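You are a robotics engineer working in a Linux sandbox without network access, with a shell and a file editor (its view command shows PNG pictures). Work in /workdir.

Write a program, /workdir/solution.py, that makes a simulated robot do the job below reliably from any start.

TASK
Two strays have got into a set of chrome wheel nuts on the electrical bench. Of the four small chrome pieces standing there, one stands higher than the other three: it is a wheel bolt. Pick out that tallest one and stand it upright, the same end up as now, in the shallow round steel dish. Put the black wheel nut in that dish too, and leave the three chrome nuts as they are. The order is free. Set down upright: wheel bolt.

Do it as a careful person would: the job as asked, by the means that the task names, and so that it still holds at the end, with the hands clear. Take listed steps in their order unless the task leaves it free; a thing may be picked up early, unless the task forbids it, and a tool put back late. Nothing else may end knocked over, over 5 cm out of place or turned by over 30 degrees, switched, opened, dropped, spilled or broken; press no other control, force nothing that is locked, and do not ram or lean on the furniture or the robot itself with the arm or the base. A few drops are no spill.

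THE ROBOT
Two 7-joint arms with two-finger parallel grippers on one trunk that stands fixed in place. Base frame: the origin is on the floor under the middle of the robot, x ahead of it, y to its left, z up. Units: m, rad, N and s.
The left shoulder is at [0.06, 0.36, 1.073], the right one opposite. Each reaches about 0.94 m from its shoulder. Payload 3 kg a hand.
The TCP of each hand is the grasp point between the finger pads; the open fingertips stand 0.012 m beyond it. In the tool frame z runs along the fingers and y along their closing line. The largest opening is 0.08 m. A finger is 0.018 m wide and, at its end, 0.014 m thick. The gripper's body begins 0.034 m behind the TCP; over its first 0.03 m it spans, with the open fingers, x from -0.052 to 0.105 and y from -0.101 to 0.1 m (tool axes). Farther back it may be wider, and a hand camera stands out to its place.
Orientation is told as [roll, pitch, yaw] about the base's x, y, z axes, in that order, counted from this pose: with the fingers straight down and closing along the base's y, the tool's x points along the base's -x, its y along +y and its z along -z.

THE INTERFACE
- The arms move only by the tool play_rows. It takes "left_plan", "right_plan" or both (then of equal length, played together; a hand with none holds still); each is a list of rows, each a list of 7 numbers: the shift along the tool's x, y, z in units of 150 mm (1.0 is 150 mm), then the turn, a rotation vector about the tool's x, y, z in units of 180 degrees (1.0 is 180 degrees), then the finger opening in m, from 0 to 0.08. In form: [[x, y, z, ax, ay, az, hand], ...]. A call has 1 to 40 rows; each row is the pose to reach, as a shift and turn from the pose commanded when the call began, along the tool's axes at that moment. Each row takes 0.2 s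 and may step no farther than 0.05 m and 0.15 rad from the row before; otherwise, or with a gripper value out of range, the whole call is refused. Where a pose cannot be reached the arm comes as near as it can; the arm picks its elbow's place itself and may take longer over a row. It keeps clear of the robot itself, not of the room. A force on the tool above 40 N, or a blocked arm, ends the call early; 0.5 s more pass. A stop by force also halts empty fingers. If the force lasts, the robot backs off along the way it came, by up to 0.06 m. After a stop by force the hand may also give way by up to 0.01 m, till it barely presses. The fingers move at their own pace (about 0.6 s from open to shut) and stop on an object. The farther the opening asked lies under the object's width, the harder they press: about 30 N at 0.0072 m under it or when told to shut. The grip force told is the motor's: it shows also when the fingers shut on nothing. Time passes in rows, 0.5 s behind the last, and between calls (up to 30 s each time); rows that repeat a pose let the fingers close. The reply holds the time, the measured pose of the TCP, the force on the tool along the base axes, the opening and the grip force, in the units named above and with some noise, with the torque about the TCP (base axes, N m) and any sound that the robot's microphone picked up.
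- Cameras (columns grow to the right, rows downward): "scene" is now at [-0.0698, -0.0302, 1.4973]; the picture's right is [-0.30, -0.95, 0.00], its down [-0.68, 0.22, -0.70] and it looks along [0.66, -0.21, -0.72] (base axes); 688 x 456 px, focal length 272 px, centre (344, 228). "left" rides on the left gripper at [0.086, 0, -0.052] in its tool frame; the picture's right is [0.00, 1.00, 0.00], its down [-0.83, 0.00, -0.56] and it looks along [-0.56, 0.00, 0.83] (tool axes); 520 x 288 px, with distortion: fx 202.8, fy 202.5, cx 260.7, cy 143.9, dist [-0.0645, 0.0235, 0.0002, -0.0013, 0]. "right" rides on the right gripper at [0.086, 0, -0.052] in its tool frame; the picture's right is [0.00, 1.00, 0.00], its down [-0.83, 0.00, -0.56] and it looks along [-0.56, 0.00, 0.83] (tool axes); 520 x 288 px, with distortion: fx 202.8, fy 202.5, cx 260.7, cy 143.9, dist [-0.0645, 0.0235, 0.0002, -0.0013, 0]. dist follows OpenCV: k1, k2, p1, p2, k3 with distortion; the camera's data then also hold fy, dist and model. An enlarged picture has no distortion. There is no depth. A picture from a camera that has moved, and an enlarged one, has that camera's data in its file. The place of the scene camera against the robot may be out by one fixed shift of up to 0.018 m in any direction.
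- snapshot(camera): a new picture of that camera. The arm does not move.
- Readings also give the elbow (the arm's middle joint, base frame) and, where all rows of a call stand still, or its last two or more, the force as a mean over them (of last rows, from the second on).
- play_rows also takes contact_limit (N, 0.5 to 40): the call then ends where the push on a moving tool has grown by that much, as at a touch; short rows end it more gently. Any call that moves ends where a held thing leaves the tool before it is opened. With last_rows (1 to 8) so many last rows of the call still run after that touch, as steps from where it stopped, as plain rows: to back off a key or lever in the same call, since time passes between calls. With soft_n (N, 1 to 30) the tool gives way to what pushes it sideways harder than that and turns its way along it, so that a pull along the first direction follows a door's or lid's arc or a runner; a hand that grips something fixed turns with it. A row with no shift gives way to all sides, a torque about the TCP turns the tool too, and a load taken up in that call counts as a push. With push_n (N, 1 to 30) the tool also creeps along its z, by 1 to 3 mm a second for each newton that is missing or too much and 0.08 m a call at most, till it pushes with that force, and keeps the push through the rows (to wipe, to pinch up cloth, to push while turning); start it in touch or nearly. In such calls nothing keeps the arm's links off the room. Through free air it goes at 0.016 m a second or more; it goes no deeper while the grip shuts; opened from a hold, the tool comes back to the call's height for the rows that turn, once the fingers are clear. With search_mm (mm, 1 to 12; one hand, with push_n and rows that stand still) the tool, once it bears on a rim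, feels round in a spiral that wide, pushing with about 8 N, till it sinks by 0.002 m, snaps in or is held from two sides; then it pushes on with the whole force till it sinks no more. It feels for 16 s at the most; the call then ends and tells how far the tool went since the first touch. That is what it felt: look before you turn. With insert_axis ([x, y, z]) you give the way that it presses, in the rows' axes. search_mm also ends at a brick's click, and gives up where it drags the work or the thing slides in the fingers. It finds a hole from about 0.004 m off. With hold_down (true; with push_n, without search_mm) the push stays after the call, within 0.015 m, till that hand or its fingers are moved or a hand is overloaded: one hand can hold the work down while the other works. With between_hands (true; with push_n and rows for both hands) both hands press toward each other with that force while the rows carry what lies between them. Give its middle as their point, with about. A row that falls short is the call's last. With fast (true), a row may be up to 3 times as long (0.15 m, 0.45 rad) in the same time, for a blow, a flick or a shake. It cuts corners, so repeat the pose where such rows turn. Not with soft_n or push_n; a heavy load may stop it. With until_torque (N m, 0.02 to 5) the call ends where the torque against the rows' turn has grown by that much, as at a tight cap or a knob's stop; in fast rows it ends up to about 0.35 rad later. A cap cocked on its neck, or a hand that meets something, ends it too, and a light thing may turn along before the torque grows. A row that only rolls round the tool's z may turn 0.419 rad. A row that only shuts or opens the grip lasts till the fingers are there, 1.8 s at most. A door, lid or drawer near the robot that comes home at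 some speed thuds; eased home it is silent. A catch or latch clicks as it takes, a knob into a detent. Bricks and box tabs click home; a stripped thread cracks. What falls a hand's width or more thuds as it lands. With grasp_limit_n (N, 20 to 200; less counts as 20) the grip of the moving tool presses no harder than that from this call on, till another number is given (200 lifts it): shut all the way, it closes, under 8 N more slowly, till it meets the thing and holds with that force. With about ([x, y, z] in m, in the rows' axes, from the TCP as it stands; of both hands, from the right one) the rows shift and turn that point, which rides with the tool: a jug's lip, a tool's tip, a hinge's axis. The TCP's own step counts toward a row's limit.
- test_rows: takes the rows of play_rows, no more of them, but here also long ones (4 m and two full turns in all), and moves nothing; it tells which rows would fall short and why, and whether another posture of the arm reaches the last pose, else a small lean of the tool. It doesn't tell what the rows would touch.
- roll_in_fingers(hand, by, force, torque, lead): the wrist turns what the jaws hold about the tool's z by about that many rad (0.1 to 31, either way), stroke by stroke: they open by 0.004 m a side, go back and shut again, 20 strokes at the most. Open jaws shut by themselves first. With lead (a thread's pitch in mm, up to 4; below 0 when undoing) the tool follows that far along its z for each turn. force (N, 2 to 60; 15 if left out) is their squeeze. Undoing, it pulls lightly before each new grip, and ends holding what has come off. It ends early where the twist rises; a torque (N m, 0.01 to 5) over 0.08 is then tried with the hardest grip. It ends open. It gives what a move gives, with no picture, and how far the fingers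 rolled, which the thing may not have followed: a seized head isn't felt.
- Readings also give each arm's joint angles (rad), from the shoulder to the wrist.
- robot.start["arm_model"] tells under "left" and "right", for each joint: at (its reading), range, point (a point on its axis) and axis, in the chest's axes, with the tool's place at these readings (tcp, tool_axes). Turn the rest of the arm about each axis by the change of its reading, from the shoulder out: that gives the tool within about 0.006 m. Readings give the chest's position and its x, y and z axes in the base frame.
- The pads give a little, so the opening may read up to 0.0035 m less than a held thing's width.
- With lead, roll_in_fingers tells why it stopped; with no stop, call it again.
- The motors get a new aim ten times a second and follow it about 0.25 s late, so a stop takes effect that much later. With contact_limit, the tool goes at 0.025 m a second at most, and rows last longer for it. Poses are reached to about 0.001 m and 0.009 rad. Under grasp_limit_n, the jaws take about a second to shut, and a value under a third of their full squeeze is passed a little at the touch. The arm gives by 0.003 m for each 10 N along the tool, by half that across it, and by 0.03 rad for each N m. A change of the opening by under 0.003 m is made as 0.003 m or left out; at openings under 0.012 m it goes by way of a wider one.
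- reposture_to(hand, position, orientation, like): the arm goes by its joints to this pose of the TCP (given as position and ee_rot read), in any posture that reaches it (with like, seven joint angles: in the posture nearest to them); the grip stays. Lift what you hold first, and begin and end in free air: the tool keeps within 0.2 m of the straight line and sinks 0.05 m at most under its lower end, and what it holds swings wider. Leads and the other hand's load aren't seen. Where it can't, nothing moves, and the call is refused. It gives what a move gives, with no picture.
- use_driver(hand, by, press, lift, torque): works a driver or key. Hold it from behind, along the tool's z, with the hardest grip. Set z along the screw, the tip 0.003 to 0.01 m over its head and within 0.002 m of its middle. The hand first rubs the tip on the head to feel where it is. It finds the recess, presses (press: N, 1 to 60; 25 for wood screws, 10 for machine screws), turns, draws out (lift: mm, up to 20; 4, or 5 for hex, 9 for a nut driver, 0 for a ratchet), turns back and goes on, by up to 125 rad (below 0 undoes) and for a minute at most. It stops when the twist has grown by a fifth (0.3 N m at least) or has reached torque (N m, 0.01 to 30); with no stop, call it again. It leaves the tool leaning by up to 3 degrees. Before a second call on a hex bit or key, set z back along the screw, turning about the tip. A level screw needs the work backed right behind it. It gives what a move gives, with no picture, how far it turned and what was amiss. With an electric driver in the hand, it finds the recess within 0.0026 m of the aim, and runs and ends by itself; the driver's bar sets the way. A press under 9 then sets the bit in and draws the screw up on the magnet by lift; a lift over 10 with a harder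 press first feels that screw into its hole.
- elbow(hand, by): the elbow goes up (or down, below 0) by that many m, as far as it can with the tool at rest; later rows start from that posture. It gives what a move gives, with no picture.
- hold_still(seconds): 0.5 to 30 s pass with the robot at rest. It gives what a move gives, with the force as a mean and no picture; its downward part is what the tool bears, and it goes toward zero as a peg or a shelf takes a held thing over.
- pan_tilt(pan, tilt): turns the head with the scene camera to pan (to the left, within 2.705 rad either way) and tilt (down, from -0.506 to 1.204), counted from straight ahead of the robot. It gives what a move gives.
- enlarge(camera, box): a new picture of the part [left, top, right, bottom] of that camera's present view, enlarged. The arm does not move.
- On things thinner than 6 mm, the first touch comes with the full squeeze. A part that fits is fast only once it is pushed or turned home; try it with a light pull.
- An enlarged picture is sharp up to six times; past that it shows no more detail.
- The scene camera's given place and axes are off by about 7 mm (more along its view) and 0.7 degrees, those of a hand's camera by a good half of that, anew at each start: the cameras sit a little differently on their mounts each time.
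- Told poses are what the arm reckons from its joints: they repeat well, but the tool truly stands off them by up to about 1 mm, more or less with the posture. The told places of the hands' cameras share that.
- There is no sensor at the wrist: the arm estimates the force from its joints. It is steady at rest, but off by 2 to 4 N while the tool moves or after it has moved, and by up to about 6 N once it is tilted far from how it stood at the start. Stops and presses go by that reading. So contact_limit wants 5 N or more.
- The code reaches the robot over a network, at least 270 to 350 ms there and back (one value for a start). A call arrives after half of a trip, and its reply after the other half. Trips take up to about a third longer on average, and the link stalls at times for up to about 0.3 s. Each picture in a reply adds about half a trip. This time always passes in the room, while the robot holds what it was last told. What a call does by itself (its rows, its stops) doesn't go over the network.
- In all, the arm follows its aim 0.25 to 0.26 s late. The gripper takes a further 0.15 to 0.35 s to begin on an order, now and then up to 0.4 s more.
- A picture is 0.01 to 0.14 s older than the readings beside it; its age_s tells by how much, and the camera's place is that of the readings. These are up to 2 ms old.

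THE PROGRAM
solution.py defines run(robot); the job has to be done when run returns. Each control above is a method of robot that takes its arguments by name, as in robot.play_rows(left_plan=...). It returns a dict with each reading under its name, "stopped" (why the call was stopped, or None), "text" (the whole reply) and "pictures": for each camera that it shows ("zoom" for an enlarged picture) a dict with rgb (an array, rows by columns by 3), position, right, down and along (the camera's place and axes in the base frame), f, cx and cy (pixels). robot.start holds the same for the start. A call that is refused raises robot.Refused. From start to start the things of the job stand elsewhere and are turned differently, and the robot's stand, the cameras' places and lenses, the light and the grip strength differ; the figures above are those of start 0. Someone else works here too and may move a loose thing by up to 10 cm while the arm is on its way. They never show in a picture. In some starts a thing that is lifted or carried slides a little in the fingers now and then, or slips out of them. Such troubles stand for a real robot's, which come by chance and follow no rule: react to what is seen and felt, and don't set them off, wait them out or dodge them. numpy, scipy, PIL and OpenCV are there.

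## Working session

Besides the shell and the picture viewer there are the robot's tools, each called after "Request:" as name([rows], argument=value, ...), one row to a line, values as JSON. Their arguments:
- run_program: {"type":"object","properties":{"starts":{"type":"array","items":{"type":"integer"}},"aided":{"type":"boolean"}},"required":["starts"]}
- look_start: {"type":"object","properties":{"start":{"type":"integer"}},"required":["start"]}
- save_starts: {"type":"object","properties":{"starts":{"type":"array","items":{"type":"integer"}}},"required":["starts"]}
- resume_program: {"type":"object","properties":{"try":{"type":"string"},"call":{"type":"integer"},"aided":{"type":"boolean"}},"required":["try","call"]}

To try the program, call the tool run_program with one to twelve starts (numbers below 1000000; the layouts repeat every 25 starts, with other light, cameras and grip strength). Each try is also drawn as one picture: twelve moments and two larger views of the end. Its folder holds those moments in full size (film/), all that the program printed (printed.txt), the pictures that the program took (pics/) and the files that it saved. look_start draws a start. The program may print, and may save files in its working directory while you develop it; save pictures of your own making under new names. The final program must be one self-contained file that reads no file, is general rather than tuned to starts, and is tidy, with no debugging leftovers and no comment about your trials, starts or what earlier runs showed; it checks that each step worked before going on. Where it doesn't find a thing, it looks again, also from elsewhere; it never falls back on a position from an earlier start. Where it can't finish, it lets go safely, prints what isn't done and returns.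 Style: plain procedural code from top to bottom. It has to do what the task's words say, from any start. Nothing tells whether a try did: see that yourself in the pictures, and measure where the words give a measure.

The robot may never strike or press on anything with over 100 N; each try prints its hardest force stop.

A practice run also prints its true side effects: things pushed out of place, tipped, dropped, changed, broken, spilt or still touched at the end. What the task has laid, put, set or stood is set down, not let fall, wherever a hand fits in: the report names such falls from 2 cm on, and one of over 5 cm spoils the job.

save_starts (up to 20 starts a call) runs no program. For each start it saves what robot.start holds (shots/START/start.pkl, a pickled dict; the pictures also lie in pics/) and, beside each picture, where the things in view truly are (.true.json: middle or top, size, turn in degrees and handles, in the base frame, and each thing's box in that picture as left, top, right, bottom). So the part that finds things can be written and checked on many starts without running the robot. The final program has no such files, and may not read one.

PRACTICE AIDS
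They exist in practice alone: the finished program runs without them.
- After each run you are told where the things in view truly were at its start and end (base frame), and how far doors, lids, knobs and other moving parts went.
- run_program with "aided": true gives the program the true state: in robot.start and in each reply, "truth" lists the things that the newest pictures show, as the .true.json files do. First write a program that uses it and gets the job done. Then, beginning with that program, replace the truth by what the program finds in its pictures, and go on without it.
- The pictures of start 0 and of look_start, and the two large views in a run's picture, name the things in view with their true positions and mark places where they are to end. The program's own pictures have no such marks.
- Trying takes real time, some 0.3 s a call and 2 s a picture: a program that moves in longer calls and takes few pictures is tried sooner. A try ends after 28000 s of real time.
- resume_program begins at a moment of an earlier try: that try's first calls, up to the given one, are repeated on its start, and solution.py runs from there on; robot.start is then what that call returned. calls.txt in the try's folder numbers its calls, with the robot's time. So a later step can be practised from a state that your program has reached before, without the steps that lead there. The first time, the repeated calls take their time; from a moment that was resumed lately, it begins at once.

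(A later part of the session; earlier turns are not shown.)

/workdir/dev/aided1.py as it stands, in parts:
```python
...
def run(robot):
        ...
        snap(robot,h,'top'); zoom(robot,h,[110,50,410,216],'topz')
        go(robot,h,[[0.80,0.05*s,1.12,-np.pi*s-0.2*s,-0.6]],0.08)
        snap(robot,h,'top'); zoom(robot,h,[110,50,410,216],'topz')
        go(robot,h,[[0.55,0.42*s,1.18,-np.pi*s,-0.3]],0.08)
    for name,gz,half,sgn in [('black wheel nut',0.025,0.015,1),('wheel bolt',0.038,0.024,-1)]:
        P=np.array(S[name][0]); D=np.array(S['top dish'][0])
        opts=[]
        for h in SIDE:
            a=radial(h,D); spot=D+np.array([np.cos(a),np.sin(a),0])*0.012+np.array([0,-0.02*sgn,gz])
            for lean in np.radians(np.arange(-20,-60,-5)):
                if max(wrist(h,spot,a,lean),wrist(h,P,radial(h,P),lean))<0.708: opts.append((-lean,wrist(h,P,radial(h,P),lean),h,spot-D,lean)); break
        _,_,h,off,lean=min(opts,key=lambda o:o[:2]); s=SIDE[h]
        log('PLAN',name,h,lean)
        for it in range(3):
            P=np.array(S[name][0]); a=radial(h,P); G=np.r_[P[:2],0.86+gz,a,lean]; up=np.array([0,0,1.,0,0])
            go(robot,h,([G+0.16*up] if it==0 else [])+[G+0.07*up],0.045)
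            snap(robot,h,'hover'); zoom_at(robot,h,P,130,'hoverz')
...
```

```bash
cd /workdir; ls runs/005_start2; cut -c1-210 runs/005_start2/log.txt | sed -n '12,80p'
```

```text
calls.txt
film
film.png
log.txt
pics
printed.txt
solution.py
views.pkl
PLAN black wheel nut right -0.3490658503988659
43.5 go right [ 0.736 -0.1    0.955  3.509 -0.349] err [-0.0005 -0.0001  0.0002 -0.0006  0.0001] 0.045 [-2.2, 0.5, 0.0] [0.36, 0.51, 0.007, 1.775, -0.012, 0.51, -3.133]
48.1 go right [ 0.736 -0.1    0.885  3.509 -0.349] err [ 0.0003  0.     -0.0003  0.0005 -0.0029] 0.045 [-3.3, 0.5, -1.3] [0.344, 0.632, 0.024, 1.78, -0.026, 0.379, -3.126]
grip 0 0.0211 33.4 None
   truth gripz black wheel nut ([0.736, -0.1, 0.875], 1, 1.0)
52.6 go right [ 0.736 -0.1    0.97   3.509 -0.349] err [ 0.0005 -0.0004 -0.0003 -0.0003  0.0011] 0.0211 [-3.3, 2.0, -1.8] [0.363, 0.49, 0.005, 1.765, -0.012, 0.541, -3.133]
   truth liftz black wheel nut ([0.736, -0.101, 0.96], 0, 1.0)
54.9 go right [ 0.759 -0.011  0.969  3.628 -0.349] err [-0.0006  0.0012  0.0006  0.0007  0.0041] 0.0211 [-2.3, -0.1, -2.7] [0.41, 0.668, 0.068, 1.466, -0.045, 0.663, -3.142]
   truth over black wheel nut ([0.759, -0.01, 0.96], 1, 8.0)
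59.0 go right [ 0.759 -0.011  0.911  3.628 -0.349] err [ 0.     -0.0007 -0.0007 -0.      0.0001] 0.0211 [-3.4, 0.2, -0.6] [0.428, 0.75, 0.042, 1.491, -0.038, 0.552, -3.147]
   truth lowz black wheel nut ([0.759, -0.012, 0.901], 1, 8.0)
STOP stopped in row 7 (right hand): the force on the tool changed by as much as was asked; the commanded pose now lies on the row's line, as far along as the tool got
61.6 go right [ 0.759 -0.011  0.895  3.628 -0.349] err [ 0.0003 -0.0001  0.012  -0.0007  0.0001] 0.0211 [-2.3, 1.4, 0.4] [0.428, 0.756, 0.044, 1.489, -0.04, 0.548, -3.145]
EXTRA [('stopped in row 7 (right hand)', "the force on the tool changed by as much as was asked; the commanded pose now lies on the row's line, as far along as the tool got")]
grip 0.034 0.0338 0.0 None
65.3 go right [ 0.76  -0.01   0.987  3.627 -0.349] err [ 0.0005 -0.0013 -0.0003  0.0015 -0.002 ] 0.034 [-2.2, 0.5, -2.3] [0.4, 0.646, 0.075, 1.463, -0.04, 0.684, -3.147]
grip 0.08 0.08 0.1 None
   truth after top dish ([0.768, 0.009, 0.874], None, 96.0)
   truth after black wheel nut ([0.758, -0.013, 0.889], 0, 10.0)
72.2 go right [ 0.55  -0.42   1.18   3.142 -0.3  ] err [-0.001  -0.0001  0.      0.0028 -0.002 ] 0.08 [-2.8, 0.2, -1.2] [0.113, -0.398, -0.22, 2.285, -0.061, 0.946, -3.218]
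PLAN wheel bolt left -0.3490658503988659
75.7 go left [ 0.77   0.198  0.968 -3.366 -0.349] err [-0.0006 -0.0001  0.0003  0.0008  0.0041] 0.045 [-0.2, 0.3, -0.3] [0.274, 0.503, -0.056, 1.747, 0.04, 0.546, -3.166]
80.2 go left [ 0.77   0.198  0.898 -3.366 -0.349] err [ 0.001   0.0003 -0.0002  0.0007 -0.0019] 0.045 [-0.2, 1.3, -0.1] [0.278, 0.62, -0.058, 1.759, 0.079, 0.412, -3.194]
grip 0 0.0104 33.2 None
   truth gripz wheel bolt ([0.77, 0.199, 0.884], 0, 107.0)
85.1 go left [ 0.77   0.198  0.983 -3.366 -0.349] err [ 0.0003  0.0001 -0.0005 -0.0006  0.0001] 0.0104 [0.6, 0.3, -2.7] [0.271, 0.483, -0.051, 1.742, 0.045, 0.569, -3.17]
   truth liftz wheel bolt ([0.77, 0.199, 0.969], 0, 107.0)
88.2 go left [ 0.757  0.034  0.982 -3.602 -0.349] err [-0.0002 -0.0003 -0.0008  0.0007  0.0001] 0.0104 [0.4, -0.5, 0.0] [0.415, 0.611, 0.026, 1.534, -0.016, 0.648, -3.157]
   truth over wheel bolt ([0.756, 0.035, 0.967], 0, 94.0)
92.3 go left [ 0.757  0.034  0.924 -3.602 -0.349] err [-0.0003  0.0003  0.0002  0.0007  0.0001] 0.0104 [1.3, 0.4, -3.0] [0.429, 0.689, 0.007, 1.557, 0.002, 0.546, -3.17]
   truth lowz wheel bolt ([0.757, 0.035, 0.911], 0, 94.0)
STOP stopped in row 16 (left hand): the force on the tool changed by as much as was asked; the commanded pose now lies on the row's line, as far along as the tool got
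96.8 go left [ 0.757  0.034  0.908 -3.602 -0.349] err [ 0.0007 -0.0001  0.0037  0.0003  0.0001] 0.0104 [0.2, 0.8, -0.1] [0.426, 0.712, 0.012, 1.553, -0.002, 0.527, -3.168]
EXTRA [('stopped in row 16 (left hand)', "the force on the tool changed by as much as was asked; the commanded pose now lies on the row's line, as far along as the tool got")]
grip 0.028 0.0281 0.1 None
100.4 go left [ 0.758  0.034  0.992 -3.602 -0.349] err [-0.0007  0.0005  0.0001  0.      0.    ] 0.0283 [-0.2, 0.5, 0.0] [0.412, 0.597, 0.031, 1.527, -0.016, 0.67, -3.157]
grip 0.08 0.0796 0.0 None
   truth after wheel bolt ([0.758, 0.036, 0.898], 0, 93.0)
   truth after top dish ([0.768, 0.01, 0.874], None, 96.0)
   truth after black wheel nut ([0.757, -0.013, 0.889], 0, 9.0)
107.0 go left [ 0.55   0.42   1.18  -3.142 -0.3  ] err [ 0.0007 -0.0005  0.001  -0.0044 -0.002 ] 0.0796 [1.8, 1.0, -0.5] [0.148, -0.396, -0.246, 2.278, -0.082, 0.949, -3.204]
```

View /workdir/runs/005_start2/film.png

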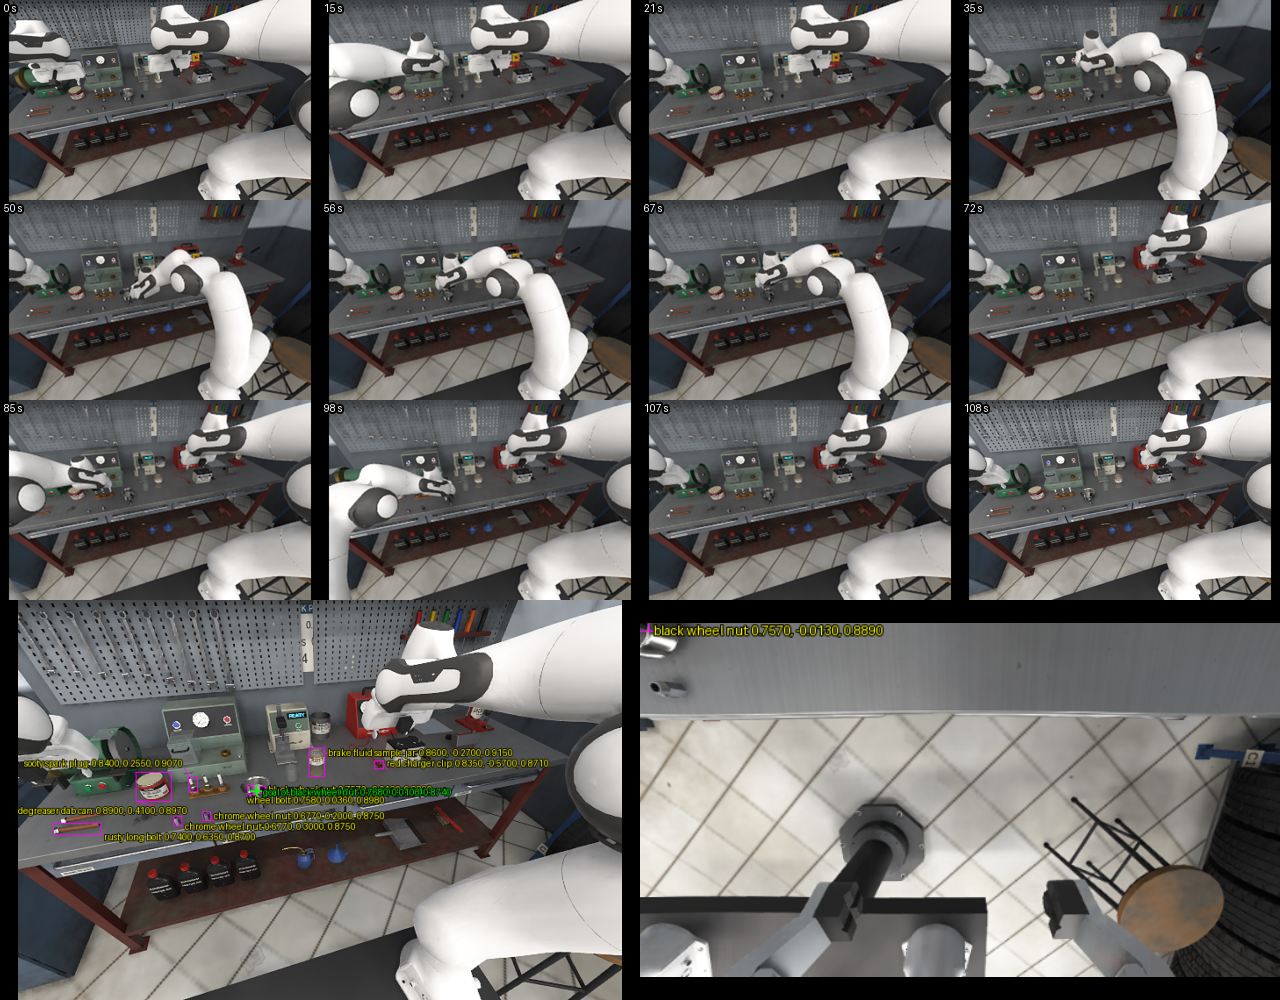

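```bash
cd /workdir; python3 - <<'E'
s=open('dev/aided1.py').read()
s=s.replace("spot=D+np.array([np.cos(a),np.sin(a),0])*0.012+np.array([0,-0.02*sgn,gz])","spot=D+np.array([np.cos(a),np.sin(a),0])*(0.02 if sgn>0 else 0.003)+np.array([-np.sin(a),np.cos(a),0])*(0.012 if sgn>0 else -0.021)+[0,0,gz]")
s=s.replace("<0.708:","<0.712:")
open('dev/aided1.py','w').write(s)
E
cp dev/aided1.py solution.py
```

```text
(no output)
```

Request:
run_program(starts=[0,1,3,5,6,7,8,9,10,11], aided=true)

```text
start 0: the program ran to its end; ended at 89 s after 61 calls; force stops 0; side effects: none; picture: runs/006_start0/film.png
truly, at the start (base frame, m): wheel bolt middle [0.778, -0.02, 0.884], turned 172.0 degrees; top dish top [0.892, 0.025, 0.874], turned -1.0 degrees; black wheel nut middle [0.759, -0.252, 0.875], turned 100.0 degrees; chrome wheel nut middle [0.711, 0.2, 0.875], turned 0.0 degrees; chrome wheel nut middle [0.711, 0.3, 0.875], turned 0.0 degrees; chrome wheel nut middle [0.711, 0.0, 0.875], turned 0.0 degrees; sooty spark plug middle [0.89, 0.2, 0.907], turned 0.0 degrees; new spark plug middle [0.89, 0.145, 0.907], turned 0.0 degrees; sooty spark plug middle [0.89, 0.255, 0.907], turned 0.0 degrees; spark plug stand middle [0.89, 0.2, 0.871], turned -90.0 degrees; steel parts dish middle [0.892, 0.025, 0.885], turned -1.0 degrees
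truly, at the end (base frame, m): wheel bolt middle [0.782, -0.018, 0.884], turned 163.0 degrees; top dish top [0.892, 0.025, 0.874], turned -1.0 degrees; black wheel nut middle [0.761, -0.282, 0.87], turned -167.0 degrees; chrome wheel nut middle [0.711, 0.3, 0.875], turned 0.0 degrees; chrome wheel nut middle [0.711, 0.2, 0.875], turned 0.0 degrees; rusty long bolt middle [0.79, 0.635, 0.87], turned -90.0 degrees
truly, parts that move: blast guard turns from 0 (shut) to 100 (open) degrees: -0 at the start, -0 to -0 on the way, -0 at the end; plug blast key slides from 0 (shut) to 4 (open) mm: -0 at the start, -0 to -0 on the way, -0 at the end; grinder stop key slides from 0 (shut) to 4 (open) mm: -0 at the start, -0 to -0 on the way, -0 at the end; fluid tester probe slides from 0 (shut) to 70 (open) mm: 0 at the start, 0 to 0 on the way, 0 at the end; plug spark key slides from 0 (shut) to 4 (open) mm: -0 at the start, -0 to -0 on the way, -0 at the end; fluid test key slides from 0 (shut) to 4 (open) mm: -0 at the start, -0 to -0 on the way, -0 at the end; bulbs drawer slides from 0 (shut) to 374 (open) mm: 0 at the start, 0 to 0 on the way, 0 at the end; hand tools drawer slides from 0 (shut) to 374 (open) mm: 0 at the start, 0 to 0 on the way, 0 at the end

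start 1: the program crashed; ended at 112 s after 70 calls; force stops 0; side effects: none; picture: runs/006_start1/film.png
truly, at the start (base frame, m): wheel bolt middle [0.729, 0.293, 0.884], turned -117.0 degrees; top dish top [0.753, -0.17, 0.874], turned -148.0 degrees; black wheel nut middle [0.72, -0.328, 0.875], turned 143.0 degrees; chrome wheel nut middle [0.713, 0.15, 0.875], turned 0.0 degrees; steel parts dish middle [0.753, -0.17, 0.885], turned -148.0 degrees; chrome wheel nut middle [0.713, 0.25, 0.875], turned 0.0 degrees; chrome wheel nut middle [0.713, -0.05, 0.875], turned 0.0 degrees; sooty spark plug middle [0.89, 0.15, 0.907], turned 0.0 degrees; sooty spark plug middle [0.89, 0.205, 0.907], turned 0.0 degrees; new spark plug middle [0.89, 0.095, 0.907], turned 0.0 degrees; brake fluid sample jar middle [0.91, -0.32, 0.915], turned -90.0 degrees; sample cup middle [0.89, -0.2, 0.89], turned 0.0 degrees; spark plug stand middle [0.89, 0.15, 0.871], turned -90.0 degrees
truly, at the end (base frame, m): wheel bolt middle [0.756, -0.154, 0.898], turned -158.0 degrees; top dish top [0.746, -0.172, 0.874], turned -137.0 degrees; black wheel nut middle [0.722, -0.379, 0.875], turned 138.0 degrees; steel parts dish middle [0.746, -0.172, 0.885], turned -137.0 degrees; chrome wheel nut middle [0.713, -0.05, 0.875], turned 0.0 degrees; sample cup middle [0.89, -0.2, 0.89], turned 0.0 degrees; brake fluid sample jar middle [0.91, -0.32, 0.915], turned -90.0 degrees; bulbs drawer middle [0.881, -0.12, 0.741], slid to 0.0 (shut 0.0, open 0.374); new spark plug middle [0.89, 0.095, 0.907], turned 0.0 degrees; spark plug stand middle [0.89, 0.15, 0.871], turned -90.0 degrees
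truly, parts that move: blast guard turns from 0 (shut) to 100 (open) degrees: -0 at the start, -0 to -0 on the way, -0 at the end; grinder stop key slides from 0 (shut) to 4 (open) mm: -0 at the start, -0 to -0 on the way, -0 at the end; fluid tester probe slides from 0 (shut) to 70 (open) mm: 0 at the start, 0 to 0 on the way, 0 at the end; plug spark key slides from 0 (shut) to 4 (open) mm: -0 at the start, -0 to -0 on the way, -0 at the end; fluid test key slides from 0 (shut) to 4 (open) mm: -0 at the start, -0 to -0 on the way, -0 at the end; bulbs drawer slides from 0 (shut) to 374 (open) mm: 0 at the start, 0 to 0 on the way, 0 at the end; hand tools drawer slides from 0 (shut) to 374 (open) mm: 0 at the start, 0 to 0 on the way, 0 at the end; spark plugs drawer slides from 0 (shut) to 374 (open) mm: 0 at the start, 0 to 0 on the way, 0 at the end
Traceback (most recent call last):
  File "solution.py", line 110, in run
    go(robot,h,[q+0.16*up,[0.55,0.42*s,1.18,-np.pi*s,-0.3]],0.08)
    ~~^^^^^^^^^^^^^^^^^^^^^^^^^^^^^^^^^^^^^^^^^^^^^^^^^^^^^^^^^^^
  File "solution.py", line 28, in go
    r=S['r']=robot.play_rows(**{h+'_plan':rows},**k)
             ~~~~~~~~~~~~~~~^^^^^^^^^^^^^^^^^^^^^^^^
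Refused: row 1 steps farther than a row can; nothing moved

start 3: the program ran to its end; ended at 92 s after 61 calls; force stops 0; side effects: none; picture: runs/006_start3/film.png
truly, at the start (base frame, m): wheel bolt middle [0.764, 0.062, 0.884], turned -74.0 degrees; top dish top [0.914, -0.03, 0.874], turned 86.0 degrees; black wheel nut middle [0.683, -0.303, 0.875], turned -19.0 degrees; chrome wheel nut middle [0.699, 0.3, 0.875], turned 0.0 degrees; chrome wheel nut middle [0.699, 0.2, 0.875], turned 0.0 degrees; sooty spark plug middle [0.79, 0.255, 0.907], turned 0.0 degrees; sooty spark plug middle [0.79, 0.2, 0.907], turned 0.0 degrees; new spark plug middle [0.79, 0.145, 0.907], turned 0.0 degrees; spark plug stand middle [0.79, 0.2, 0.871], turned -90.0 degrees; brake fluid sample jar middle [0.81, -0.27, 0.915], turned -90.0 degrees; degreaser dab can middle [0.84, 0.41, 0.897], turned -90.0 degrees; blast guard middle [0.959, 0.28, 0.997], turned to -0.0 degrees (shut 0.0, open 100.0); chrome wheel nut middle [0.699, 0.0, 0.875], turned 0.0 degrees; sample cup middle [0.79, -0.15, 0.89], turned 0.0 degrees; red charger clip middle [0.785, -0.57, 0.871], turned -90.0 degrees; fluid tester probe middle [0.98, -0.15, 1.042], slid to 0.0 (shut 0.0, open 0.07)
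truly, at the end (base frame, m): wheel bolt middle [0.764, 0.062, 0.884], turned -82.0 degrees; top dish top [0.914, -0.03, 0.874], turned 86.0 degrees; black wheel nut middle [0.684, -0.308, 0.875], turned -10.0 degrees; chrome wheel nut middle [0.699, 0.3, 0.875], turned 0.0 degrees; sooty spark plug middle [0.79, 0.255, 0.907], turned 0.0 degrees; chrome wheel nut middle [0.699, 0.2, 0.875], turned 0.0 degrees; degreaser dab can middle [0.84, 0.41, 0.897], turned -90.0 degrees; brake fluid sample jar middle [0.81, -0.27, 0.915], turned -90.0 degrees; rusty long bolt middle [0.69, 0.635, 0.87], turned -90.0 degrees; red charger clip middle [0.785, -0.57, 0.871], turned -90.0 degrees; sooty spark plug middle [0.79, 0.2, 0.907], turned 0.0 degrees; rusty long bolt middle [0.747, 0.635, 0.87], turned -84.0 degrees; spark plug stand middle [0.79, 0.2, 0.871], turned -90.0 degrees
truly, parts that move: blast guard turns from 0 (shut) to 100 (open) degrees: -0 at the start, -0 to -0 on the way, -0 at the end; fluid tester probe slides from 0 (shut) to 70 (open) mm: 0 at the start, 0 to 0 on the way, 0 at the end; plug blast key slides from 0 (shut) to 4 (open) mm: -0 at the start, -0 to -0 on the way, -0 at the end; plug spark key slides from 0 (shut) to 4 (open) mm: -0 at the start, -0 to -0 on the way, -0 at the end; grinder stop key slides from 0 (shut) to 4 (open) mm: -0 at the start, -0 to -0 on the way, -0 at the end; fluid test key slides from 0 (shut) to 4 (open) mm: -0 at the start, -0 to -0 on the way, -0 at the end; bulbs drawer slides from 0 (shut) to 374 (open) mm: 0 at the start, 0 to 0 on the way, 0 at the end; hand tools drawer slides from 0 (shut) to 374 (open) mm: 0 at the start, 0 to 0 on the way, 0 at the end

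start 5: the program ran to its end; ended at 101 s after 65 calls; force stops 0; side effects: black wheel nut was let fall 3 cm into its place; picture: runs/006_start5/film.png
truly, at the start (base frame, m): wheel bolt middle [0.644, -0.071, 0.884], turned 150.0 degrees; top dish top [0.763, -0.037, 0.874], turned -4.0 degrees; black wheel nut middle [0.612, -0.297, 0.875], turned 144.0 degrees; chrome wheel nut middle [0.67, 0.17, 0.875], turned 0.0 degrees; brake fluid sample jar middle [0.81, -0.27, 0.915], turned -90.0 degrees; chrome wheel nut middle [0.67, -0.03, 0.875], turned 0.0 degrees; sample cup middle [0.79, -0.15, 0.89], turned 0.0 degrees; new spark plug middle [0.79, 0.145, 0.907], turned 0.0 degrees; chrome wheel nut middle [0.67, 0.27, 0.875], turned 0.0 degrees; sooty spark plug middle [0.79, 0.2, 0.907], turned 0.0 degrees; sooty spark plug middle [0.79, 0.255, 0.907], turned 0.0 degrees; steel parts dish middle [0.763, -0.037, 0.885], turned -4.0 degrees; spark plug stand middle [0.79, 0.2, 0.871], turned -90.0 degrees
truly, at the end (base frame, m): wheel bolt middle [0.753, -0.019, 0.898], turned 145.0 degrees; top dish top [0.763, -0.037, 0.874], turned -4.0 degrees; black wheel nut middle [0.61, -0.294, 0.875], turned 127.0 degrees; chrome wheel nut middle [0.67, 0.27, 0.875], turned 0.0 degrees; sooty spark plug middle [0.79, 0.255, 0.907], turned 0.0 degrees; degreaser dab can middle [0.84, 0.41, 0.897], turned -90.0 degrees; rusty long bolt middle [0.69, 0.635, 0.87], turned -90.0 degrees; brake fluid sample jar middle [0.81, -0.27, 0.915], turned -90.0 degrees; chrome wheel nut middle [0.67, 0.17, 0.875], turned 0.0 degrees; red charger clip middle [0.785, -0.57, 0.871], turned -90.0 degrees; rusty long bolt middle [0.747, 0.635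, 0.87], turned -84.0 degrees; sooty spark plug middle [0.79, 0.2, 0.907], turned 0.0 degrees
truly, parts that move: blast guard turns from 0 (shut) to 100 (open) degrees: -0 at the start, -0 to -0 on the way, -0 at the end; plug blast key slides from 0 (shut) to 4 (open) mm: -0 at the start, -0 to -0 on the way, -0 at the end; plug spark key slides from 0 (shut) to 4 (open) mm: -0 at the start, -0 to -0 on the way, -0 at the end; grinder stop key slides from 0 (shut) to 4 (open) mm: -0 at the start, -0 to -0 on the way, -0 at the end; fluid tester probe slides from 0 (shut) to 70 (open) mm: 0 at the start, 0 to 0 on the way, 0 at the end; bulbs drawer slides from 0 (shut) to 374 (open) mm: 0 at the start, 0 to 0 on the way, 0 at the end; fluid test key slides from 0 (shut) to 4 (open) mm: -0 at the start, -0 to -0 on the way, -0 at the end; hand tools drawer slides from 0 (shut) to 374 (open) mm: 0 at the start, 0 to 0 on the way, 0 at the end

start 6: the program ran to its end; ended at 120 s after 69 calls; force stops 0; side effects: none; picture: runs/006_start6/film.png
truly, at the start (base frame, m): wheel bolt middle [0.811, 0.227, 0.884], turned -38.0 degrees; top dish top [0.916, 0.073, 0.874], turned 43.0 degrees; black wheel nut middle [0.796, -0.045, 0.875], turned 168.0 degrees; brake fluid sample jar middle [0.91, -0.22, 0.915], turned -90.0 degrees; sample cup middle [0.89, -0.1, 0.89], turned 0.0 degrees; chrome wheel nut middle [0.77, 0.292, 0.875], turned 0.0 degrees; chrome wheel nut middle [0.77, 0.392, 0.875], turned 0.0 degrees; chrome wheel nut middle [0.77, 0.092, 0.875], turned 0.0 degrees
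truly, at the end (base frame, m): wheel bolt middle [0.917, 0.095, 0.898], turned -46.0 degrees; top dish top [0.913, 0.074, 0.874], turned 49.0 degrees; black wheel nut middle [0.894, 0.065, 0.889], turned 168.0 degrees; chrome wheel nut middle [0.77, 0.392, 0.875], turned 0.0 degrees; chrome wheel nut middle [0.77, 0.292, 0.875], turned 0.0 degrees
truly, parts that move: blast guard turns from 0 (shut) to 100 (open) degrees: -0 at the start, -0 to -0 on the way, -0 at the end; plug blast key slides from 0 (shut) to 4 (open) mm: -0 at the start, -0 to -0 on the way, -0 at the end; fluid tester probe slides from 0 (shut) to 70 (open) mm: 0 at the start, 0 to 0 on the way, 0 at the end; bulbs drawer slides from 0 (shut) to 374 (open) mm: 0 at the start, 0 to 0 on the way, 0 at the end; plug spark key slides from 0 (shut) to 4 (open) mm: -0 at the start, -0 to -0 on the way, -0 at the end; fluid test key slides from 0 (shut) to 4 (open) mm: -0 at the start, -0 to -0 on the way, -0 at the end; spark plugs drawer slides from 0 (shut) to 374 (open) mm: 0 at the start, 0 to 0 on the way, 0 at the end

start 7: the program ran to its end; ended at 112 s after 69 calls; force stops 0; side effects: none; picture: runs/006_start7/film.png
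truly, at the start (base frame, m): wheel bolt middle [0.647, 0.118, 0.884], turned -166.0 degrees; top dish top [0.788, -0.016, 0.874], turned -39.0 degrees; black wheel nut middle [0.672, -0.115, 0.875], turned 164.0 degrees; chrome wheel nut middle [0.67, 0.247, 0.875], turned 0.0 degrees; chrome wheel nut middle [0.67, 0.347, 0.875], turned 0.0 degrees; sooty spark plug middle [0.79, 0.255, 0.907], turned 0.0 degrees; sooty spark plug middle [0.79, 0.2, 0.907], turned 0.0 degrees; brake fluid sample jar middle [0.81, -0.27, 0.915], turned -90.0 degrees; chrome wheel nut middle [0.67, 0.047, 0.875], turned 0.0 degrees; sample cup middle [0.79, -0.15, 0.89], turned 0.0 degrees; new spark plug middle [0.79, 0.145, 0.907], turned 0.0 degrees; spark plug stand middle [0.79, 0.2, 0.871], turned -90.0 degrees
truly, at the end (base frame, m): wheel bolt middle [0.793, 0.004, 0.898], turned -170.0 degrees; top dish top [0.785, -0.017, 0.874], turned -34.0 degrees; black wheel nut middle [0.775, -0.038, 0.889], turned 171.0 degrees; chrome wheel nut middle [0.67, 0.347, 0.875], turned 0.0 degrees; chrome wheel nut middle [0.67, 0.247, 0.875], turned 0.0 degrees; sooty spark plug middle [0.79, 0.255, 0.907], turned 0.0 degrees; brake fluid sample jar middle [0.81, -0.27, 0.915], turned -90.0 degrees; degreaser dab can middle [0.84, 0.41, 0.897], turned -90.0 degrees; rusty long bolt middle [0.69, 0.635, 0.87], turned -90.0 degrees; red charger clip middle [0.785, -0.57, 0.871], turned -90.0 degrees; sooty spark plug middle [0.79, 0.2, 0.907], turned 0.0 degrees; rusty long bolt middle [0.747, 0.635, 0.87], turned -84.0 degrees
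truly, parts that move: blast guard turns from 0 (shut) to 100 (open) degrees: -0 at the start, -0 to -0 on the way, -0 at the end; plug blast key slides from 0 (shut) to 4 (open) mm: -0 at the start, -0 to -0 on the way, -0 at the end; plug spark key slides from 0 (shut) to 4 (open) mm: -0 at the start, -0 to -0 on the way, -0 at the end; grinder stop key slides from 0 (shut) to 4 (open) mm: -0 at the start, -0 to -0 on the way, -0 at the end; fluid tester probe slides from 0 (shut) to 70 (open) mm: 0 at the start, 0 to 0 on the way, 0 at the end; fluid test key slides from 0 (shut) to 4 (open) mm: -0 at the start, -0 to -0 on the way, -0 at the end; bulbs drawer slides from 0 (shut) to 374 (open) mm: 0 at the start, 0 to 0 on the way, 0 at the end

start 8: the program ran to its end; ended at 120 s after 72 calls; force stops 0; side effects: none; picture: runs/006_start8/film.png
truly, at the start (base frame, m): wheel bolt middle [0.697, 0.042, 0.884], turned 25.0 degrees; top dish top [0.847, -0.021, 0.874], turned 12.0 degrees; black wheel nut middle [0.693, -0.171, 0.875], turned -177.0 degrees; brake fluid sample jar middle [0.81, -0.27, 0.915], turned -90.0 degrees; chrome wheel nut middle [0.67, 0.148, 0.875], turned 0.0 degrees; chrome wheel nut middle [0.67, 0.248, 0.875], turned 0.0 degrees; sample cup middle [0.79, -0.15, 0.89], turned 0.0 degrees; chrome wheel nut middle [0.67, -0.052, 0.875], turned 0.0 degrees; sooty spark plug middle [0.79, 0.2, 0.907], turned 0.0 degrees; new spark plug middle [0.79, 0.145, 0.907], turned 0.0 degrees; sooty spark plug middle [0.79, 0.255, 0.907], turned 0.0 degrees; red charger clip middle [0.785, -0.57, 0.871], turned -90.0 degrees; spark plug stand middle [0.79, 0.2, 0.871], turned -90.0 degrees
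truly, at the end (base frame, m): wheel bolt middle [0.836, -0.002, 0.898], turned 23.0 degrees; top dish top [0.847, -0.021, 0.874], turned 12.0 degrees; black wheel nut middle [0.831, -0.04, 0.889], turned -157.0 degrees; chrome wheel nut middle [0.67, 0.248, 0.875], turned 0.0 degrees; sooty spark plug middle [0.79, 0.255, 0.907], turned 0.0 degrees; degreaser dab can middle [0.84, 0.41, 0.897], turned -90.0 degrees; rusty long bolt middle [0.69, 0.635, 0.87], turned -90.0 degrees; brake fluid sample jar middle [0.81, -0.27, 0.915], turned -90.0 degrees; red charger clip middle [0.785, -0.57, 0.871], turned -90.0 degrees; chrome wheel nut middle [0.67, 0.148, 0.875], turned 0.0 degrees; rusty long bolt middle [0.747, 0.635, 0.87], turned -84.0 degrees; sooty spark plug middle [0.79, 0.2, 0.907], turned 0.0 degrees; spark plug stand middle [0.79, 0.2, 0.871], turned -90.0 degrees
truly, parts that move: blast guard turns from 0 (shut) to 100 (open) degrees: -0 at the start, -0 to -0 on the way, -0 at the end; plug blast key slides from 0 (shut) to 4 (open) mm: -0 at the start, -0 to -0 on the way, -0 at the end; plug spark key slides from 0 (shut) to 4 (open) mm: -0 at the start, -0 to -0 on the way, -0 at the end; fluid tester probe slides from 0 (shut) to 70 (open) mm: 0 at the start, 0 to 0 on the way, 0 at the end; fluid test key slides from 0 (shut) to 4 (open) mm: -0 at the start, -0 to -0 on the way, -0 at the end; bulbs drawer slides from 0 (shut) to 374 (open) mm: 0 at the start, 0 to 0 on the way, 0 at the end

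start 9: the program ran to its end; ended at 107 s after 72 calls; force stops 0; side effects: none; picture: runs/006_start9/film.png
truly, at the start (base frame, m): wheel bolt middle [0.68, 0.211, 0.884], turned 90.0 degrees; top dish top [0.822, -0.019, 0.874], turned 174.0 degrees; black wheel nut middle [0.692, -0.224, 0.875], turned 156.0 degrees; chrome wheel nut middle [0.653, -0.05, 0.875], turned 0.0 degrees; chrome wheel nut middle [0.653, 0.25, 0.875], turned 0.0 degrees; sample cup middle [0.84, -0.2, 0.89], turned 0.0 degrees; chrome wheel nut middle [0.653, 0.15, 0.875], turned 0.0 degrees; brake fluid sample jar middle [0.86, -0.32, 0.915], turned -90.0 degrees; steel parts dish middle [0.822, -0.019, 0.885], turned 174.0 degrees; fluid tester probe middle [1.03, -0.2, 1.042], slid to 0.0 (shut 0.0, open 0.07)
truly, at the end (base frame, m): wheel bolt middle [0.826, -0.002, 0.898], turned 79.0 degrees; top dish top [0.819, -0.022, 0.874], turned -180.0 degrees; black wheel nut middle [0.807, -0.042, 0.889], turned 167.0 degrees; chrome wheel nut middle [0.653, 0.25, 0.875], turned 0.0 degrees; rusty long bolt middle [0.74, 0.585, 0.87], turned -90.0 degrees; chrome wheel nut middle [0.653, 0.15, 0.875], turned 0.0 degrees; brake fluid sample jar middle [0.86, -0.32, 0.915], turned -90.0 degrees; rusty long bolt middle [0.797, 0.585, 0.87], turned -84.0 degrees; degreaser dab can middle [0.89, 0.36, 0.897], turned -90.0 degrees
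truly, parts that move: fluid tester probe slides from 0 (shut) to 70 (open) mm: 0 at the start, 0 to 0 on the way, 0 at the end; blast guard turns from 0 (shut) to 100 (open) degrees: -0 at the start, -0 to -0 on the way, -0 at the end; plug blast key slides from 0 (shut) to 4 (open) mm: -0 at the start, -0 to -0 on the way, -0 at the end; grinder stop key slides from 0 (shut) to 4 (open) mm: -0 at the start, -0 to -0 on the way, -0 at the end; plug spark key slides from 0 (shut) to 4 (open) mm: -0 at the start, -0 to -0 on the way, -0 at the end; fluid test key slides from 0 (shut) to 4 (open) mm: -0 at the start, -0 to -0 on the way, -0 at the end; bulbs drawer slides from 0 (shut) to 374 (open) mm: 0 at the start, 0 to 0 on the way, 0 at the end; spark plugs drawer slides from 0 (shut) to 374 (open) mm: 0 at the start, 0 to 0 on the way, 0 at the end

start 10: the program ran to its end; ended at 112 s after 69 calls; force stops 0; side effects: none; picture: runs/006_start10/film.png
truly, at the start (base frame, m): wheel bolt middle [0.652, 0.108, 0.884], turned 140.0 degrees; top dish top [0.799, -0.059, 0.874], turned 172.0 degrees; black wheel nut middle [0.613, -0.086, 0.875], turned -157.0 degrees; brake fluid sample jar middle [0.81, -0.32, 0.915], turned -90.0 degrees; sample cup middle [0.79, -0.2, 0.89], turned 0.0 degrees; chrome wheel nut middle [0.67, 0.276, 0.875], turned 0.0 degrees; chrome wheel nut middle [0.67, 0.176, 0.875], turned 0.0 degrees; fluid tester probe middle [0.98, -0.2, 1.042], slid to 0.0 (shut 0.0, open 0.07); chrome wheel nut middle [0.67, -0.024, 0.875], turned 0.0 degrees; steel parts dish middle [0.799, -0.059, 0.885], turned 172.0 degrees; sooty spark plug middle [0.79, 0.205, 0.907], turned 0.0 degrees; sooty spark plug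 middle [0.79, 0.15, 0.907], turned 0.0 degrees; new spark plug middle [0.79, 0.095, 0.907], turned 0.0 degrees; spark plug stand middle [0.79, 0.15, 0.871], turned -90.0 degrees
truly, at the end (base frame, m): wheel bolt middle [0.803, -0.042, 0.898], turned 135.0 degrees; top dish top [0.795, -0.062, 0.874], turned 179.0 degrees; black wheel nut middle [0.784, -0.082, 0.889], turned -151.0 degrees; chrome wheel nut middle [0.67, 0.276, 0.875], turned 0.0 degrees; rusty long bolt middle [0.69, 0.585, 0.87], turned -90.0 degrees; brake fluid sample jar middle [0.81, -0.32, 0.915], turned -90.0 degrees; rusty long bolt middle [0.747, 0.585, 0.87], turned -84.0 degrees; chrome wheel nut middle [0.67, 0.176, 0.875], turned 0.0 degrees; degreaser dab can middle [0.84, 0.36, 0.897], turned -90.0 degrees; sooty spark plug middle [0.79, 0.205, 0.907], turned 0.0 degrees; red charger clip middle [0.785, -0.62, 0.871], turned -90.0 degrees; sample cup middle [0.79, -0.2, 0.89], turned 0.0 degrees
truly, parts that move: fluid tester probe slides from 0 (shut) to 70 (open) mm: 0 at the start, 0 to 0 on the way, 0 at the end; blast guard turns from 0 (shut) to 100 (open) degrees: -0 at the start, -0 to -0 on the way, -0 at the end; plug blast key slides from 0 (shut) to 4 (open) mm: -0 at the start, -0 to -0 on the way, -0 at the end; grinder stop key slides from 0 (shut) to 4 (open) mm: -0 at the start, -0 to -0 on the way, -0 at the end; grinder wheels turns from 0 (shut) to 360 (open) degrees: 0 at the start, 0 to 0 on the way, 0 at the end; plug spark key slides from 0 (shut) to 4 (open) mm: -0 at the start, -0 to -0 on the way, -0 at the end; fluid test key slides from 0 (shut) to 4 (open) mm: -0 at the start, -0 to -0 on the way, -0 at the end; bulbs drawer slides from 0 (shut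) to 374 (open) mm: 0 at the start, 0 to 0 on the way, 0 at the end

start 11: the program ran to its end; ended at 91 s after 62 calls; force stops 0; side effects: wheel bolt was dropped, not set down; wheel bolt was let fall 6 cm into its place; picture: runs/006_start11/film.png
truly, at the start (base frame, m): wheel bolt middle [0.687, 0.246, 0.884], turned -6.0 degrees; top dish top [0.867, 0.024, 0.874], turned -84.0 degrees; black wheel nut middle [0.684, -0.133, 0.875], turned 131.0 degrees; chrome wheel nut middle [0.621, 0.25, 0.875], turned 0.0 degrees; chrome wheel nut middle [0.621, 0.35, 0.875], turned 0.0 degrees; brake fluid sample jar middle [0.81, -0.22, 0.915], turned -90.0 degrees; sample cup middle [0.79, -0.1, 0.89], turned 0.0 degrees; chrome wheel nut middle [0.621, 0.05, 0.875], turned 0.0 degrees; sooty spark plug middle [0.79, 0.25, 0.907], turned 0.0 degrees; new spark plug middle [0.79, 0.195, 0.907], turned 0.0 degrees; fluid tester probe middle [0.98, -0.1, 1.042], slid to 0.0 (shut 0.0, open 0.07); sooty spark plug middle [0.79, 0.305, 0.907], turned 0.0 degrees; spark plug stand middle [0.79, 0.25, 0.871], turned -90.0 degrees; steel parts dish middle [0.867, 0.024, 0.885], turned -84.0 degrees
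truly, at the end (base frame, m): wheel bolt middle [0.688, 0.246, 0.884], turned -16.0 degrees; top dish top [0.867, 0.024, 0.874], turned -84.0 degrees; black wheel nut middle [0.69, -0.103, 0.875], turned 78.0 degrees; chrome wheel nut middle [0.621, 0.35, 0.875], turned 0.0 degrees; chrome wheel nut middle [0.621, 0.25, 0.875], turned 0.0 degrees; sooty spark plug middle [0.79, 0.305, 0.907], turned 0.0 degrees; red charger clip middle [0.785, -0.52, 0.871], turned -90.0 degrees; sooty spark plug middle [0.79, 0.25, 0.907], turned 0.0 degrees; degreaser dab can middle [0.84, 0.46, 0.897], turned -90.0 degrees; motorcycle battery middle [0.79, -0.65, 0.919], turned -90.0 degrees; brake fluid sample jar middle [0.81, -0.22, 0.915], turned -90.0 degrees; spark plug stand middle [0.79, 0.25, 0.871], turned -90.0 degrees; new spark plug middle [0.79, 0.195, 0.907], turned 0.0 degrees; rusty long bolt middle [0.69, 0.685, 0.87], turned -90.0 degrees
truly, parts that move: fluid tester probe slides from 0 (shut) to 70 (open) mm: 0 at the start, 0 to 0 on the way, 0 at the end; blast guard turns from 0 (shut) to 100 (open) degrees: -0 at the start, -0 to -0 on the way, -0 at the end; plug blast key slides from 0 (shut) to 4 (open) mm: -0 at the start, -0 to -0 on the way, -0 at the end; plug spark key slides from 0 (shut) to 4 (open) mm: -0 at the start, -0 to -0 on the way, -0 at the end; fluid test key slides from 0 (shut) to 4 (open) mm: -0 at the start, -0 to -0 on the way, -0 at the end; bulbs drawer slides from 0 (shut) to 374 (open) mm: 0 at the start, 0 to 0 on the way, 0 at the end; spark plugs drawer slides from 0 (shut) to 374 (open) mm: 0 at the start, 0 to 0 on the way, 0 at the end
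```

```bash
cd /workdir; for s in 0 1 3 5 6 8 9 11; do echo "=== $s"; sed -n '/PLAN/,$p' runs/006_start$s/log.txt | grep -v "^EXTRA\|grip 0.08" | grep -v " go " | cut -c1-150; done
```

```text
=== 0
PLAN black wheel nut right -0.6108652381980153
grip 0 0.021 30.1 None
STOP stopped in row 4 (right hand): the held thing left the tool; the commanded pose is now the measured one
   truth liftz black wheel nut ([0.761, -0.282, 0.87], 90, -167.0)
grip 0.034 0.0339 0.0 None
PLAN wheel bolt left -0.6108652381980153
grip 0 0.0115 30.2 None
   truth gripz wheel bolt ([0.778, -0.02, 0.884], 1, 172.0)
STOP stopped in row 4 (left hand): the held thing left the tool; the commanded pose is now the measured one
   truth liftz wheel bolt ([0.782, -0.018, 0.884], 0, 163.0)
grip 0.028 0.028 0.0 None
=== 1
PLAN black wheel nut right -0.3490658503988659
   truth atz black wheel nut ([0.722, -0.379, 0.875], 0, 138.0)
grip 0 0.0 16.2 None
grip 0.034 0.0338 0.1 None
   truth after top dish ([0.746, -0.172, 0.874], None, -137.0)
PLAN wheel bolt left -0.3490658503988659
grip 0 0.011 20.5 None
   truth liftz wheel bolt ([0.729, 0.293, 0.969], 0, -117.0)
   truth over wheel bolt ([0.757, -0.154, 0.968], 0, -150.0)
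   truth lowz wheel bolt ([0.756, -0.154, 0.909], 0, -151.0)
grip 0.028 0.0283 0.0 None
   truth after wheel bolt ([0.756, -0.154, 0.898], 0, -158.0)
=== 3
PLAN black wheel nut right -0.6108652381980153
grip 0 0.0209 32.8 None
STOP stopped in row 4 (right hand): the held thing left the tool; the commanded pose is now the measured one
   truth liftz black wheel nut ([0.684, -0.308, 0.875], 0, -10.0)
grip 0.034 0.0338 0.0 None
PLAN wheel bolt right -0.7853981633974483
grip 0 0.011 31.4 None
STOP stopped in row 4 (right hand): the held thing left the tool; the commanded pose is now the measured one
   truth liftz wheel bolt ([0.764, 0.062, 0.884], 0, -82.0)
grip 0.028 0.0281 0.1 None
=== 5
PLAN black wheel nut right -0.3490658503988659
grip 0 0.0211 21.0 None
STOP stopped in row 4 (right hand): the held thing left the tool; the commanded pose is now the measured one
   truth liftz black wheel nut ([0.61, -0.294, 0.875], 0, 127.0)
grip 0.034 0.034 0.1 None
PLAN wheel bolt right -0.3490658503988659
grip 0 0.0105 20.5 None
   truth gripz wheel bolt ([0.645, -0.071, 0.884], 0, 145.0)
   truth liftz wheel bolt ([0.644, -0.071, 0.97], 0, 145.0)
   truth over wheel bolt ([0.752, -0.018, 0.968], 0, 144.0)
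   truth overz wheel bolt ([0.752, -0.019, 0.968], 0, 144.0)
   truth lowz wheel bolt ([0.752, -0.019, 0.911], 0, 144.0)
STOP stopped in row 17 (right hand): the force on the tool changed by as much as was asked; the commanded pose now lies on the row's line, as far alon
grip 0.028 0.0284 0.1 None
   truth after wheel bolt ([0.753, -0.019, 0.898], 0, 145.0)
=== 6
PLAN black wheel nut left -0.5235987755982988
grip 0 0.0204 40.3 None
   truth gripz black wheel nut ([0.797, -0.045, 0.876], 0, 168.0)
   truth liftz black wheel nut ([0.796, -0.045, 0.959], 0, 167.0)
   truth over black wheel nut ([0.894, 0.067, 0.958], 0, 178.0)
   truth overz black wheel nut ([0.894, 0.067, 0.959], 0, 178.0)
   truth lowz black wheel nut ([0.897, 0.067, 0.899], 1, 159.0)
STOP stopped in row 15 (left hand): the force on the tool changed by as much as was asked; the commanded pose now lies on the row's line, as far along
grip 0.034 0.0343 0.0 None
   truth after top dish ([0.913, 0.074, 0.874], None, 49.0)
   truth after black wheel nut ([0.895, 0.067, 0.889], 0, 169.0)
PLAN wheel bolt left -0.6108652381980153
grip 0 0.0119 41.1 None
   truth liftz wheel bolt ([0.81, 0.226, 0.969], 0, -38.0)
   truth over wheel bolt ([0.916, 0.095, 0.969], 0, -46.0)
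   truth overz wheel bolt ([0.916, 0.095, 0.968], 0, -46.0)
   truth lowz wheel bolt ([0.917, 0.095, 0.91], 0, -46.0)
STOP stopped in row 16 (left hand): the force on the tool changed by as much as was asked; the commanded pose now lies on the row's line, as far along
grip 0.028 0.0279 0.0 None
   truth after wheel bolt ([0.917, 0.095, 0.898], 0, -46.0)
   truth after black wheel nut ([0.894, 0.065, 0.889], 0, 168.0)
=== 8
PLAN black wheel nut right -0.3490658503988659
   truth hover black wheel nut ([0.699, -0.237, 0.875], 0, -167.0)
grip 0 0.019 32.6 None
   truth gripz black wheel nut ([0.699, -0.237, 0.875], 0, -169.0)
   truth liftz black wheel nut ([0.699, -0.237, 0.959], 1, -170.0)
   truth over black wheel nut ([0.832, -0.04, 0.959], 1, -157.0)
   truth lowz black wheel nut ([0.833, -0.039, 0.9], 0, -157.0)
STOP stopped in row 7 (right hand): the force on the tool changed by as much as was asked; the commanded pose now lies on the row's line, as far along
grip 0.034 0.0342 0.1 None
   truth after black wheel nut ([0.831, -0.04, 0.889], 0, -157.0)
PLAN wheel bolt right -0.3490658503988659
grip 0 0.0104 32.5 None
   truth gripz wheel bolt ([0.698, 0.043, 0.884], 1, 32.0)
   truth liftz wheel bolt ([0.698, 0.043, 0.969], 1, 32.0)
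   truth over wheel bolt ([0.837, -0.003, 0.969], 1, 23.0)
   truth lowz wheel bolt ([0.837, -0.002, 0.91], 1, 23.0)
STOP stopped in row 16 (right hand): the force on the tool changed by as much as was asked; the commanded pose now lies on the row's line, as far alon
grip 0.028 0.0284 0.1 None
   truth after wheel bolt ([0.836, -0.002, 0.898], 0, 23.0)
=== 9
PLAN black wheel nut right -0.3490658503988659
   truth hover black wheel nut ([0.751, -0.172, 0.875], 0, 154.0)
grip 0 0.0208 44.1 None
   truth gripz black wheel nut ([0.751, -0.171, 0.875], 0, 154.0)
   truth liftz black wheel nut ([0.751, -0.172, 0.96], 1, 154.0)
   truth over black wheel nut ([0.809, -0.039, 0.958], 1, 162.0)
   truth lowz black wheel nut ([0.808, -0.038, 0.901], 1, 162.0)
STOP stopped in row 16 (right hand): the force on the tool changed by as much as was asked; the commanded pose now lies on the row's line, as far alon
grip 0.034 0.0338 0.0 None
   truth after top dish ([0.819, -0.022, 0.874], None, -180.0)
   truth after black wheel nut ([0.807, -0.042, 0.889], 0, 167.0)
PLAN wheel bolt left -0.3490658503988659
grip 0 0.0117 44.1 None
   truth liftz wheel bolt ([0.68, 0.211, 0.97], 0, 91.0)
   truth over wheel bolt ([0.826, -0.002, 0.968], 0, 78.0)
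   truth overz wheel bolt ([0.826, -0.002, 0.969], 0, 78.0)
   truth lowz wheel bolt ([0.825, -0.003, 0.911], 0, 78.0)
STOP stopped in row 11 (left hand): the force on the tool changed by as much as was asked; the commanded pose now lies on the row's line, as far along
grip 0.028 0.0276 0.2 None
   truth after wheel bolt ([0.826, -0.002, 0.898], 0, 79.0)
=== 11
PLAN black wheel nut left -0.3490658503988659
grip 0 0.0203 25.2 None
   truth gripz black wheel nut ([0.684, -0.132, 0.875], 0, 132.0)
   truth liftz black wheel nut ([0.685, -0.133, 0.961], 0, 132.0)
STOP stopped in row 6 (left hand): the held thing left the tool; the commanded pose is now the measured one
   truth over black wheel nut ([0.69, -0.103, 0.875], 180, 78.0)
grip 0.034 0.0339 0.1 None
PLAN wheel bolt left -0.4363323129985824
grip 0 0.0105 25.0 None
   truth gripz wheel bolt ([0.687, 0.247, 0.884], 0, -10.0)
STOP stopped in row 5 (left hand): the held thing left the tool; the commanded pose is now the measured one
   truth liftz wheel bolt ([0.688, 0.246, 0.884], 0, -16.0)
grip 0.028 0.0281 0.1 None
```

```bash
cd /workdir; cat > dev/show.py <<'E'
import sys,pickle,cv2,numpy as np
def sheet(ims,cols,out,labels=None):
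    h=max(i.shape[0] for i in ims); w=max(i.shape[1] for i in ims)
    W=np.zeros((h*((len(ims)+cols-1)//cols),w*cols,3),np.uint8)
    for k,i in enumerate(ims):
        if i.ndim==2: i=np.dstack([i]*3)
        i=np.ascontiguousarray(i).copy()
        if labels: cv2.putText(i,labels[k],(3,12),0,0.4,(255,255,0))
        W[k//cols*h:k//cols*h+i.shape[0],k%cols*w:k%cols*w+i.shape[1]]=i
    cv2.imwrite(out,W[...,::-1])
if __name__=='__main__':
    V=pickle.load(open(sys.argv[1]+'/views.pkl','rb'))
    idx=eval(sys.argv[2])
    sheet([V[i]['rgb'] for i in idx],3,'view/a.png',[f"{i} {V[i]['tag']} {V[i]['hand']}" for i in idx])
E
python3 dev/show.py runs/006_start6 "[0,2,3,4,5,7,16,17,18,20,22,23,26,27,28,33,34,35]"
```

```text
(no output)
```

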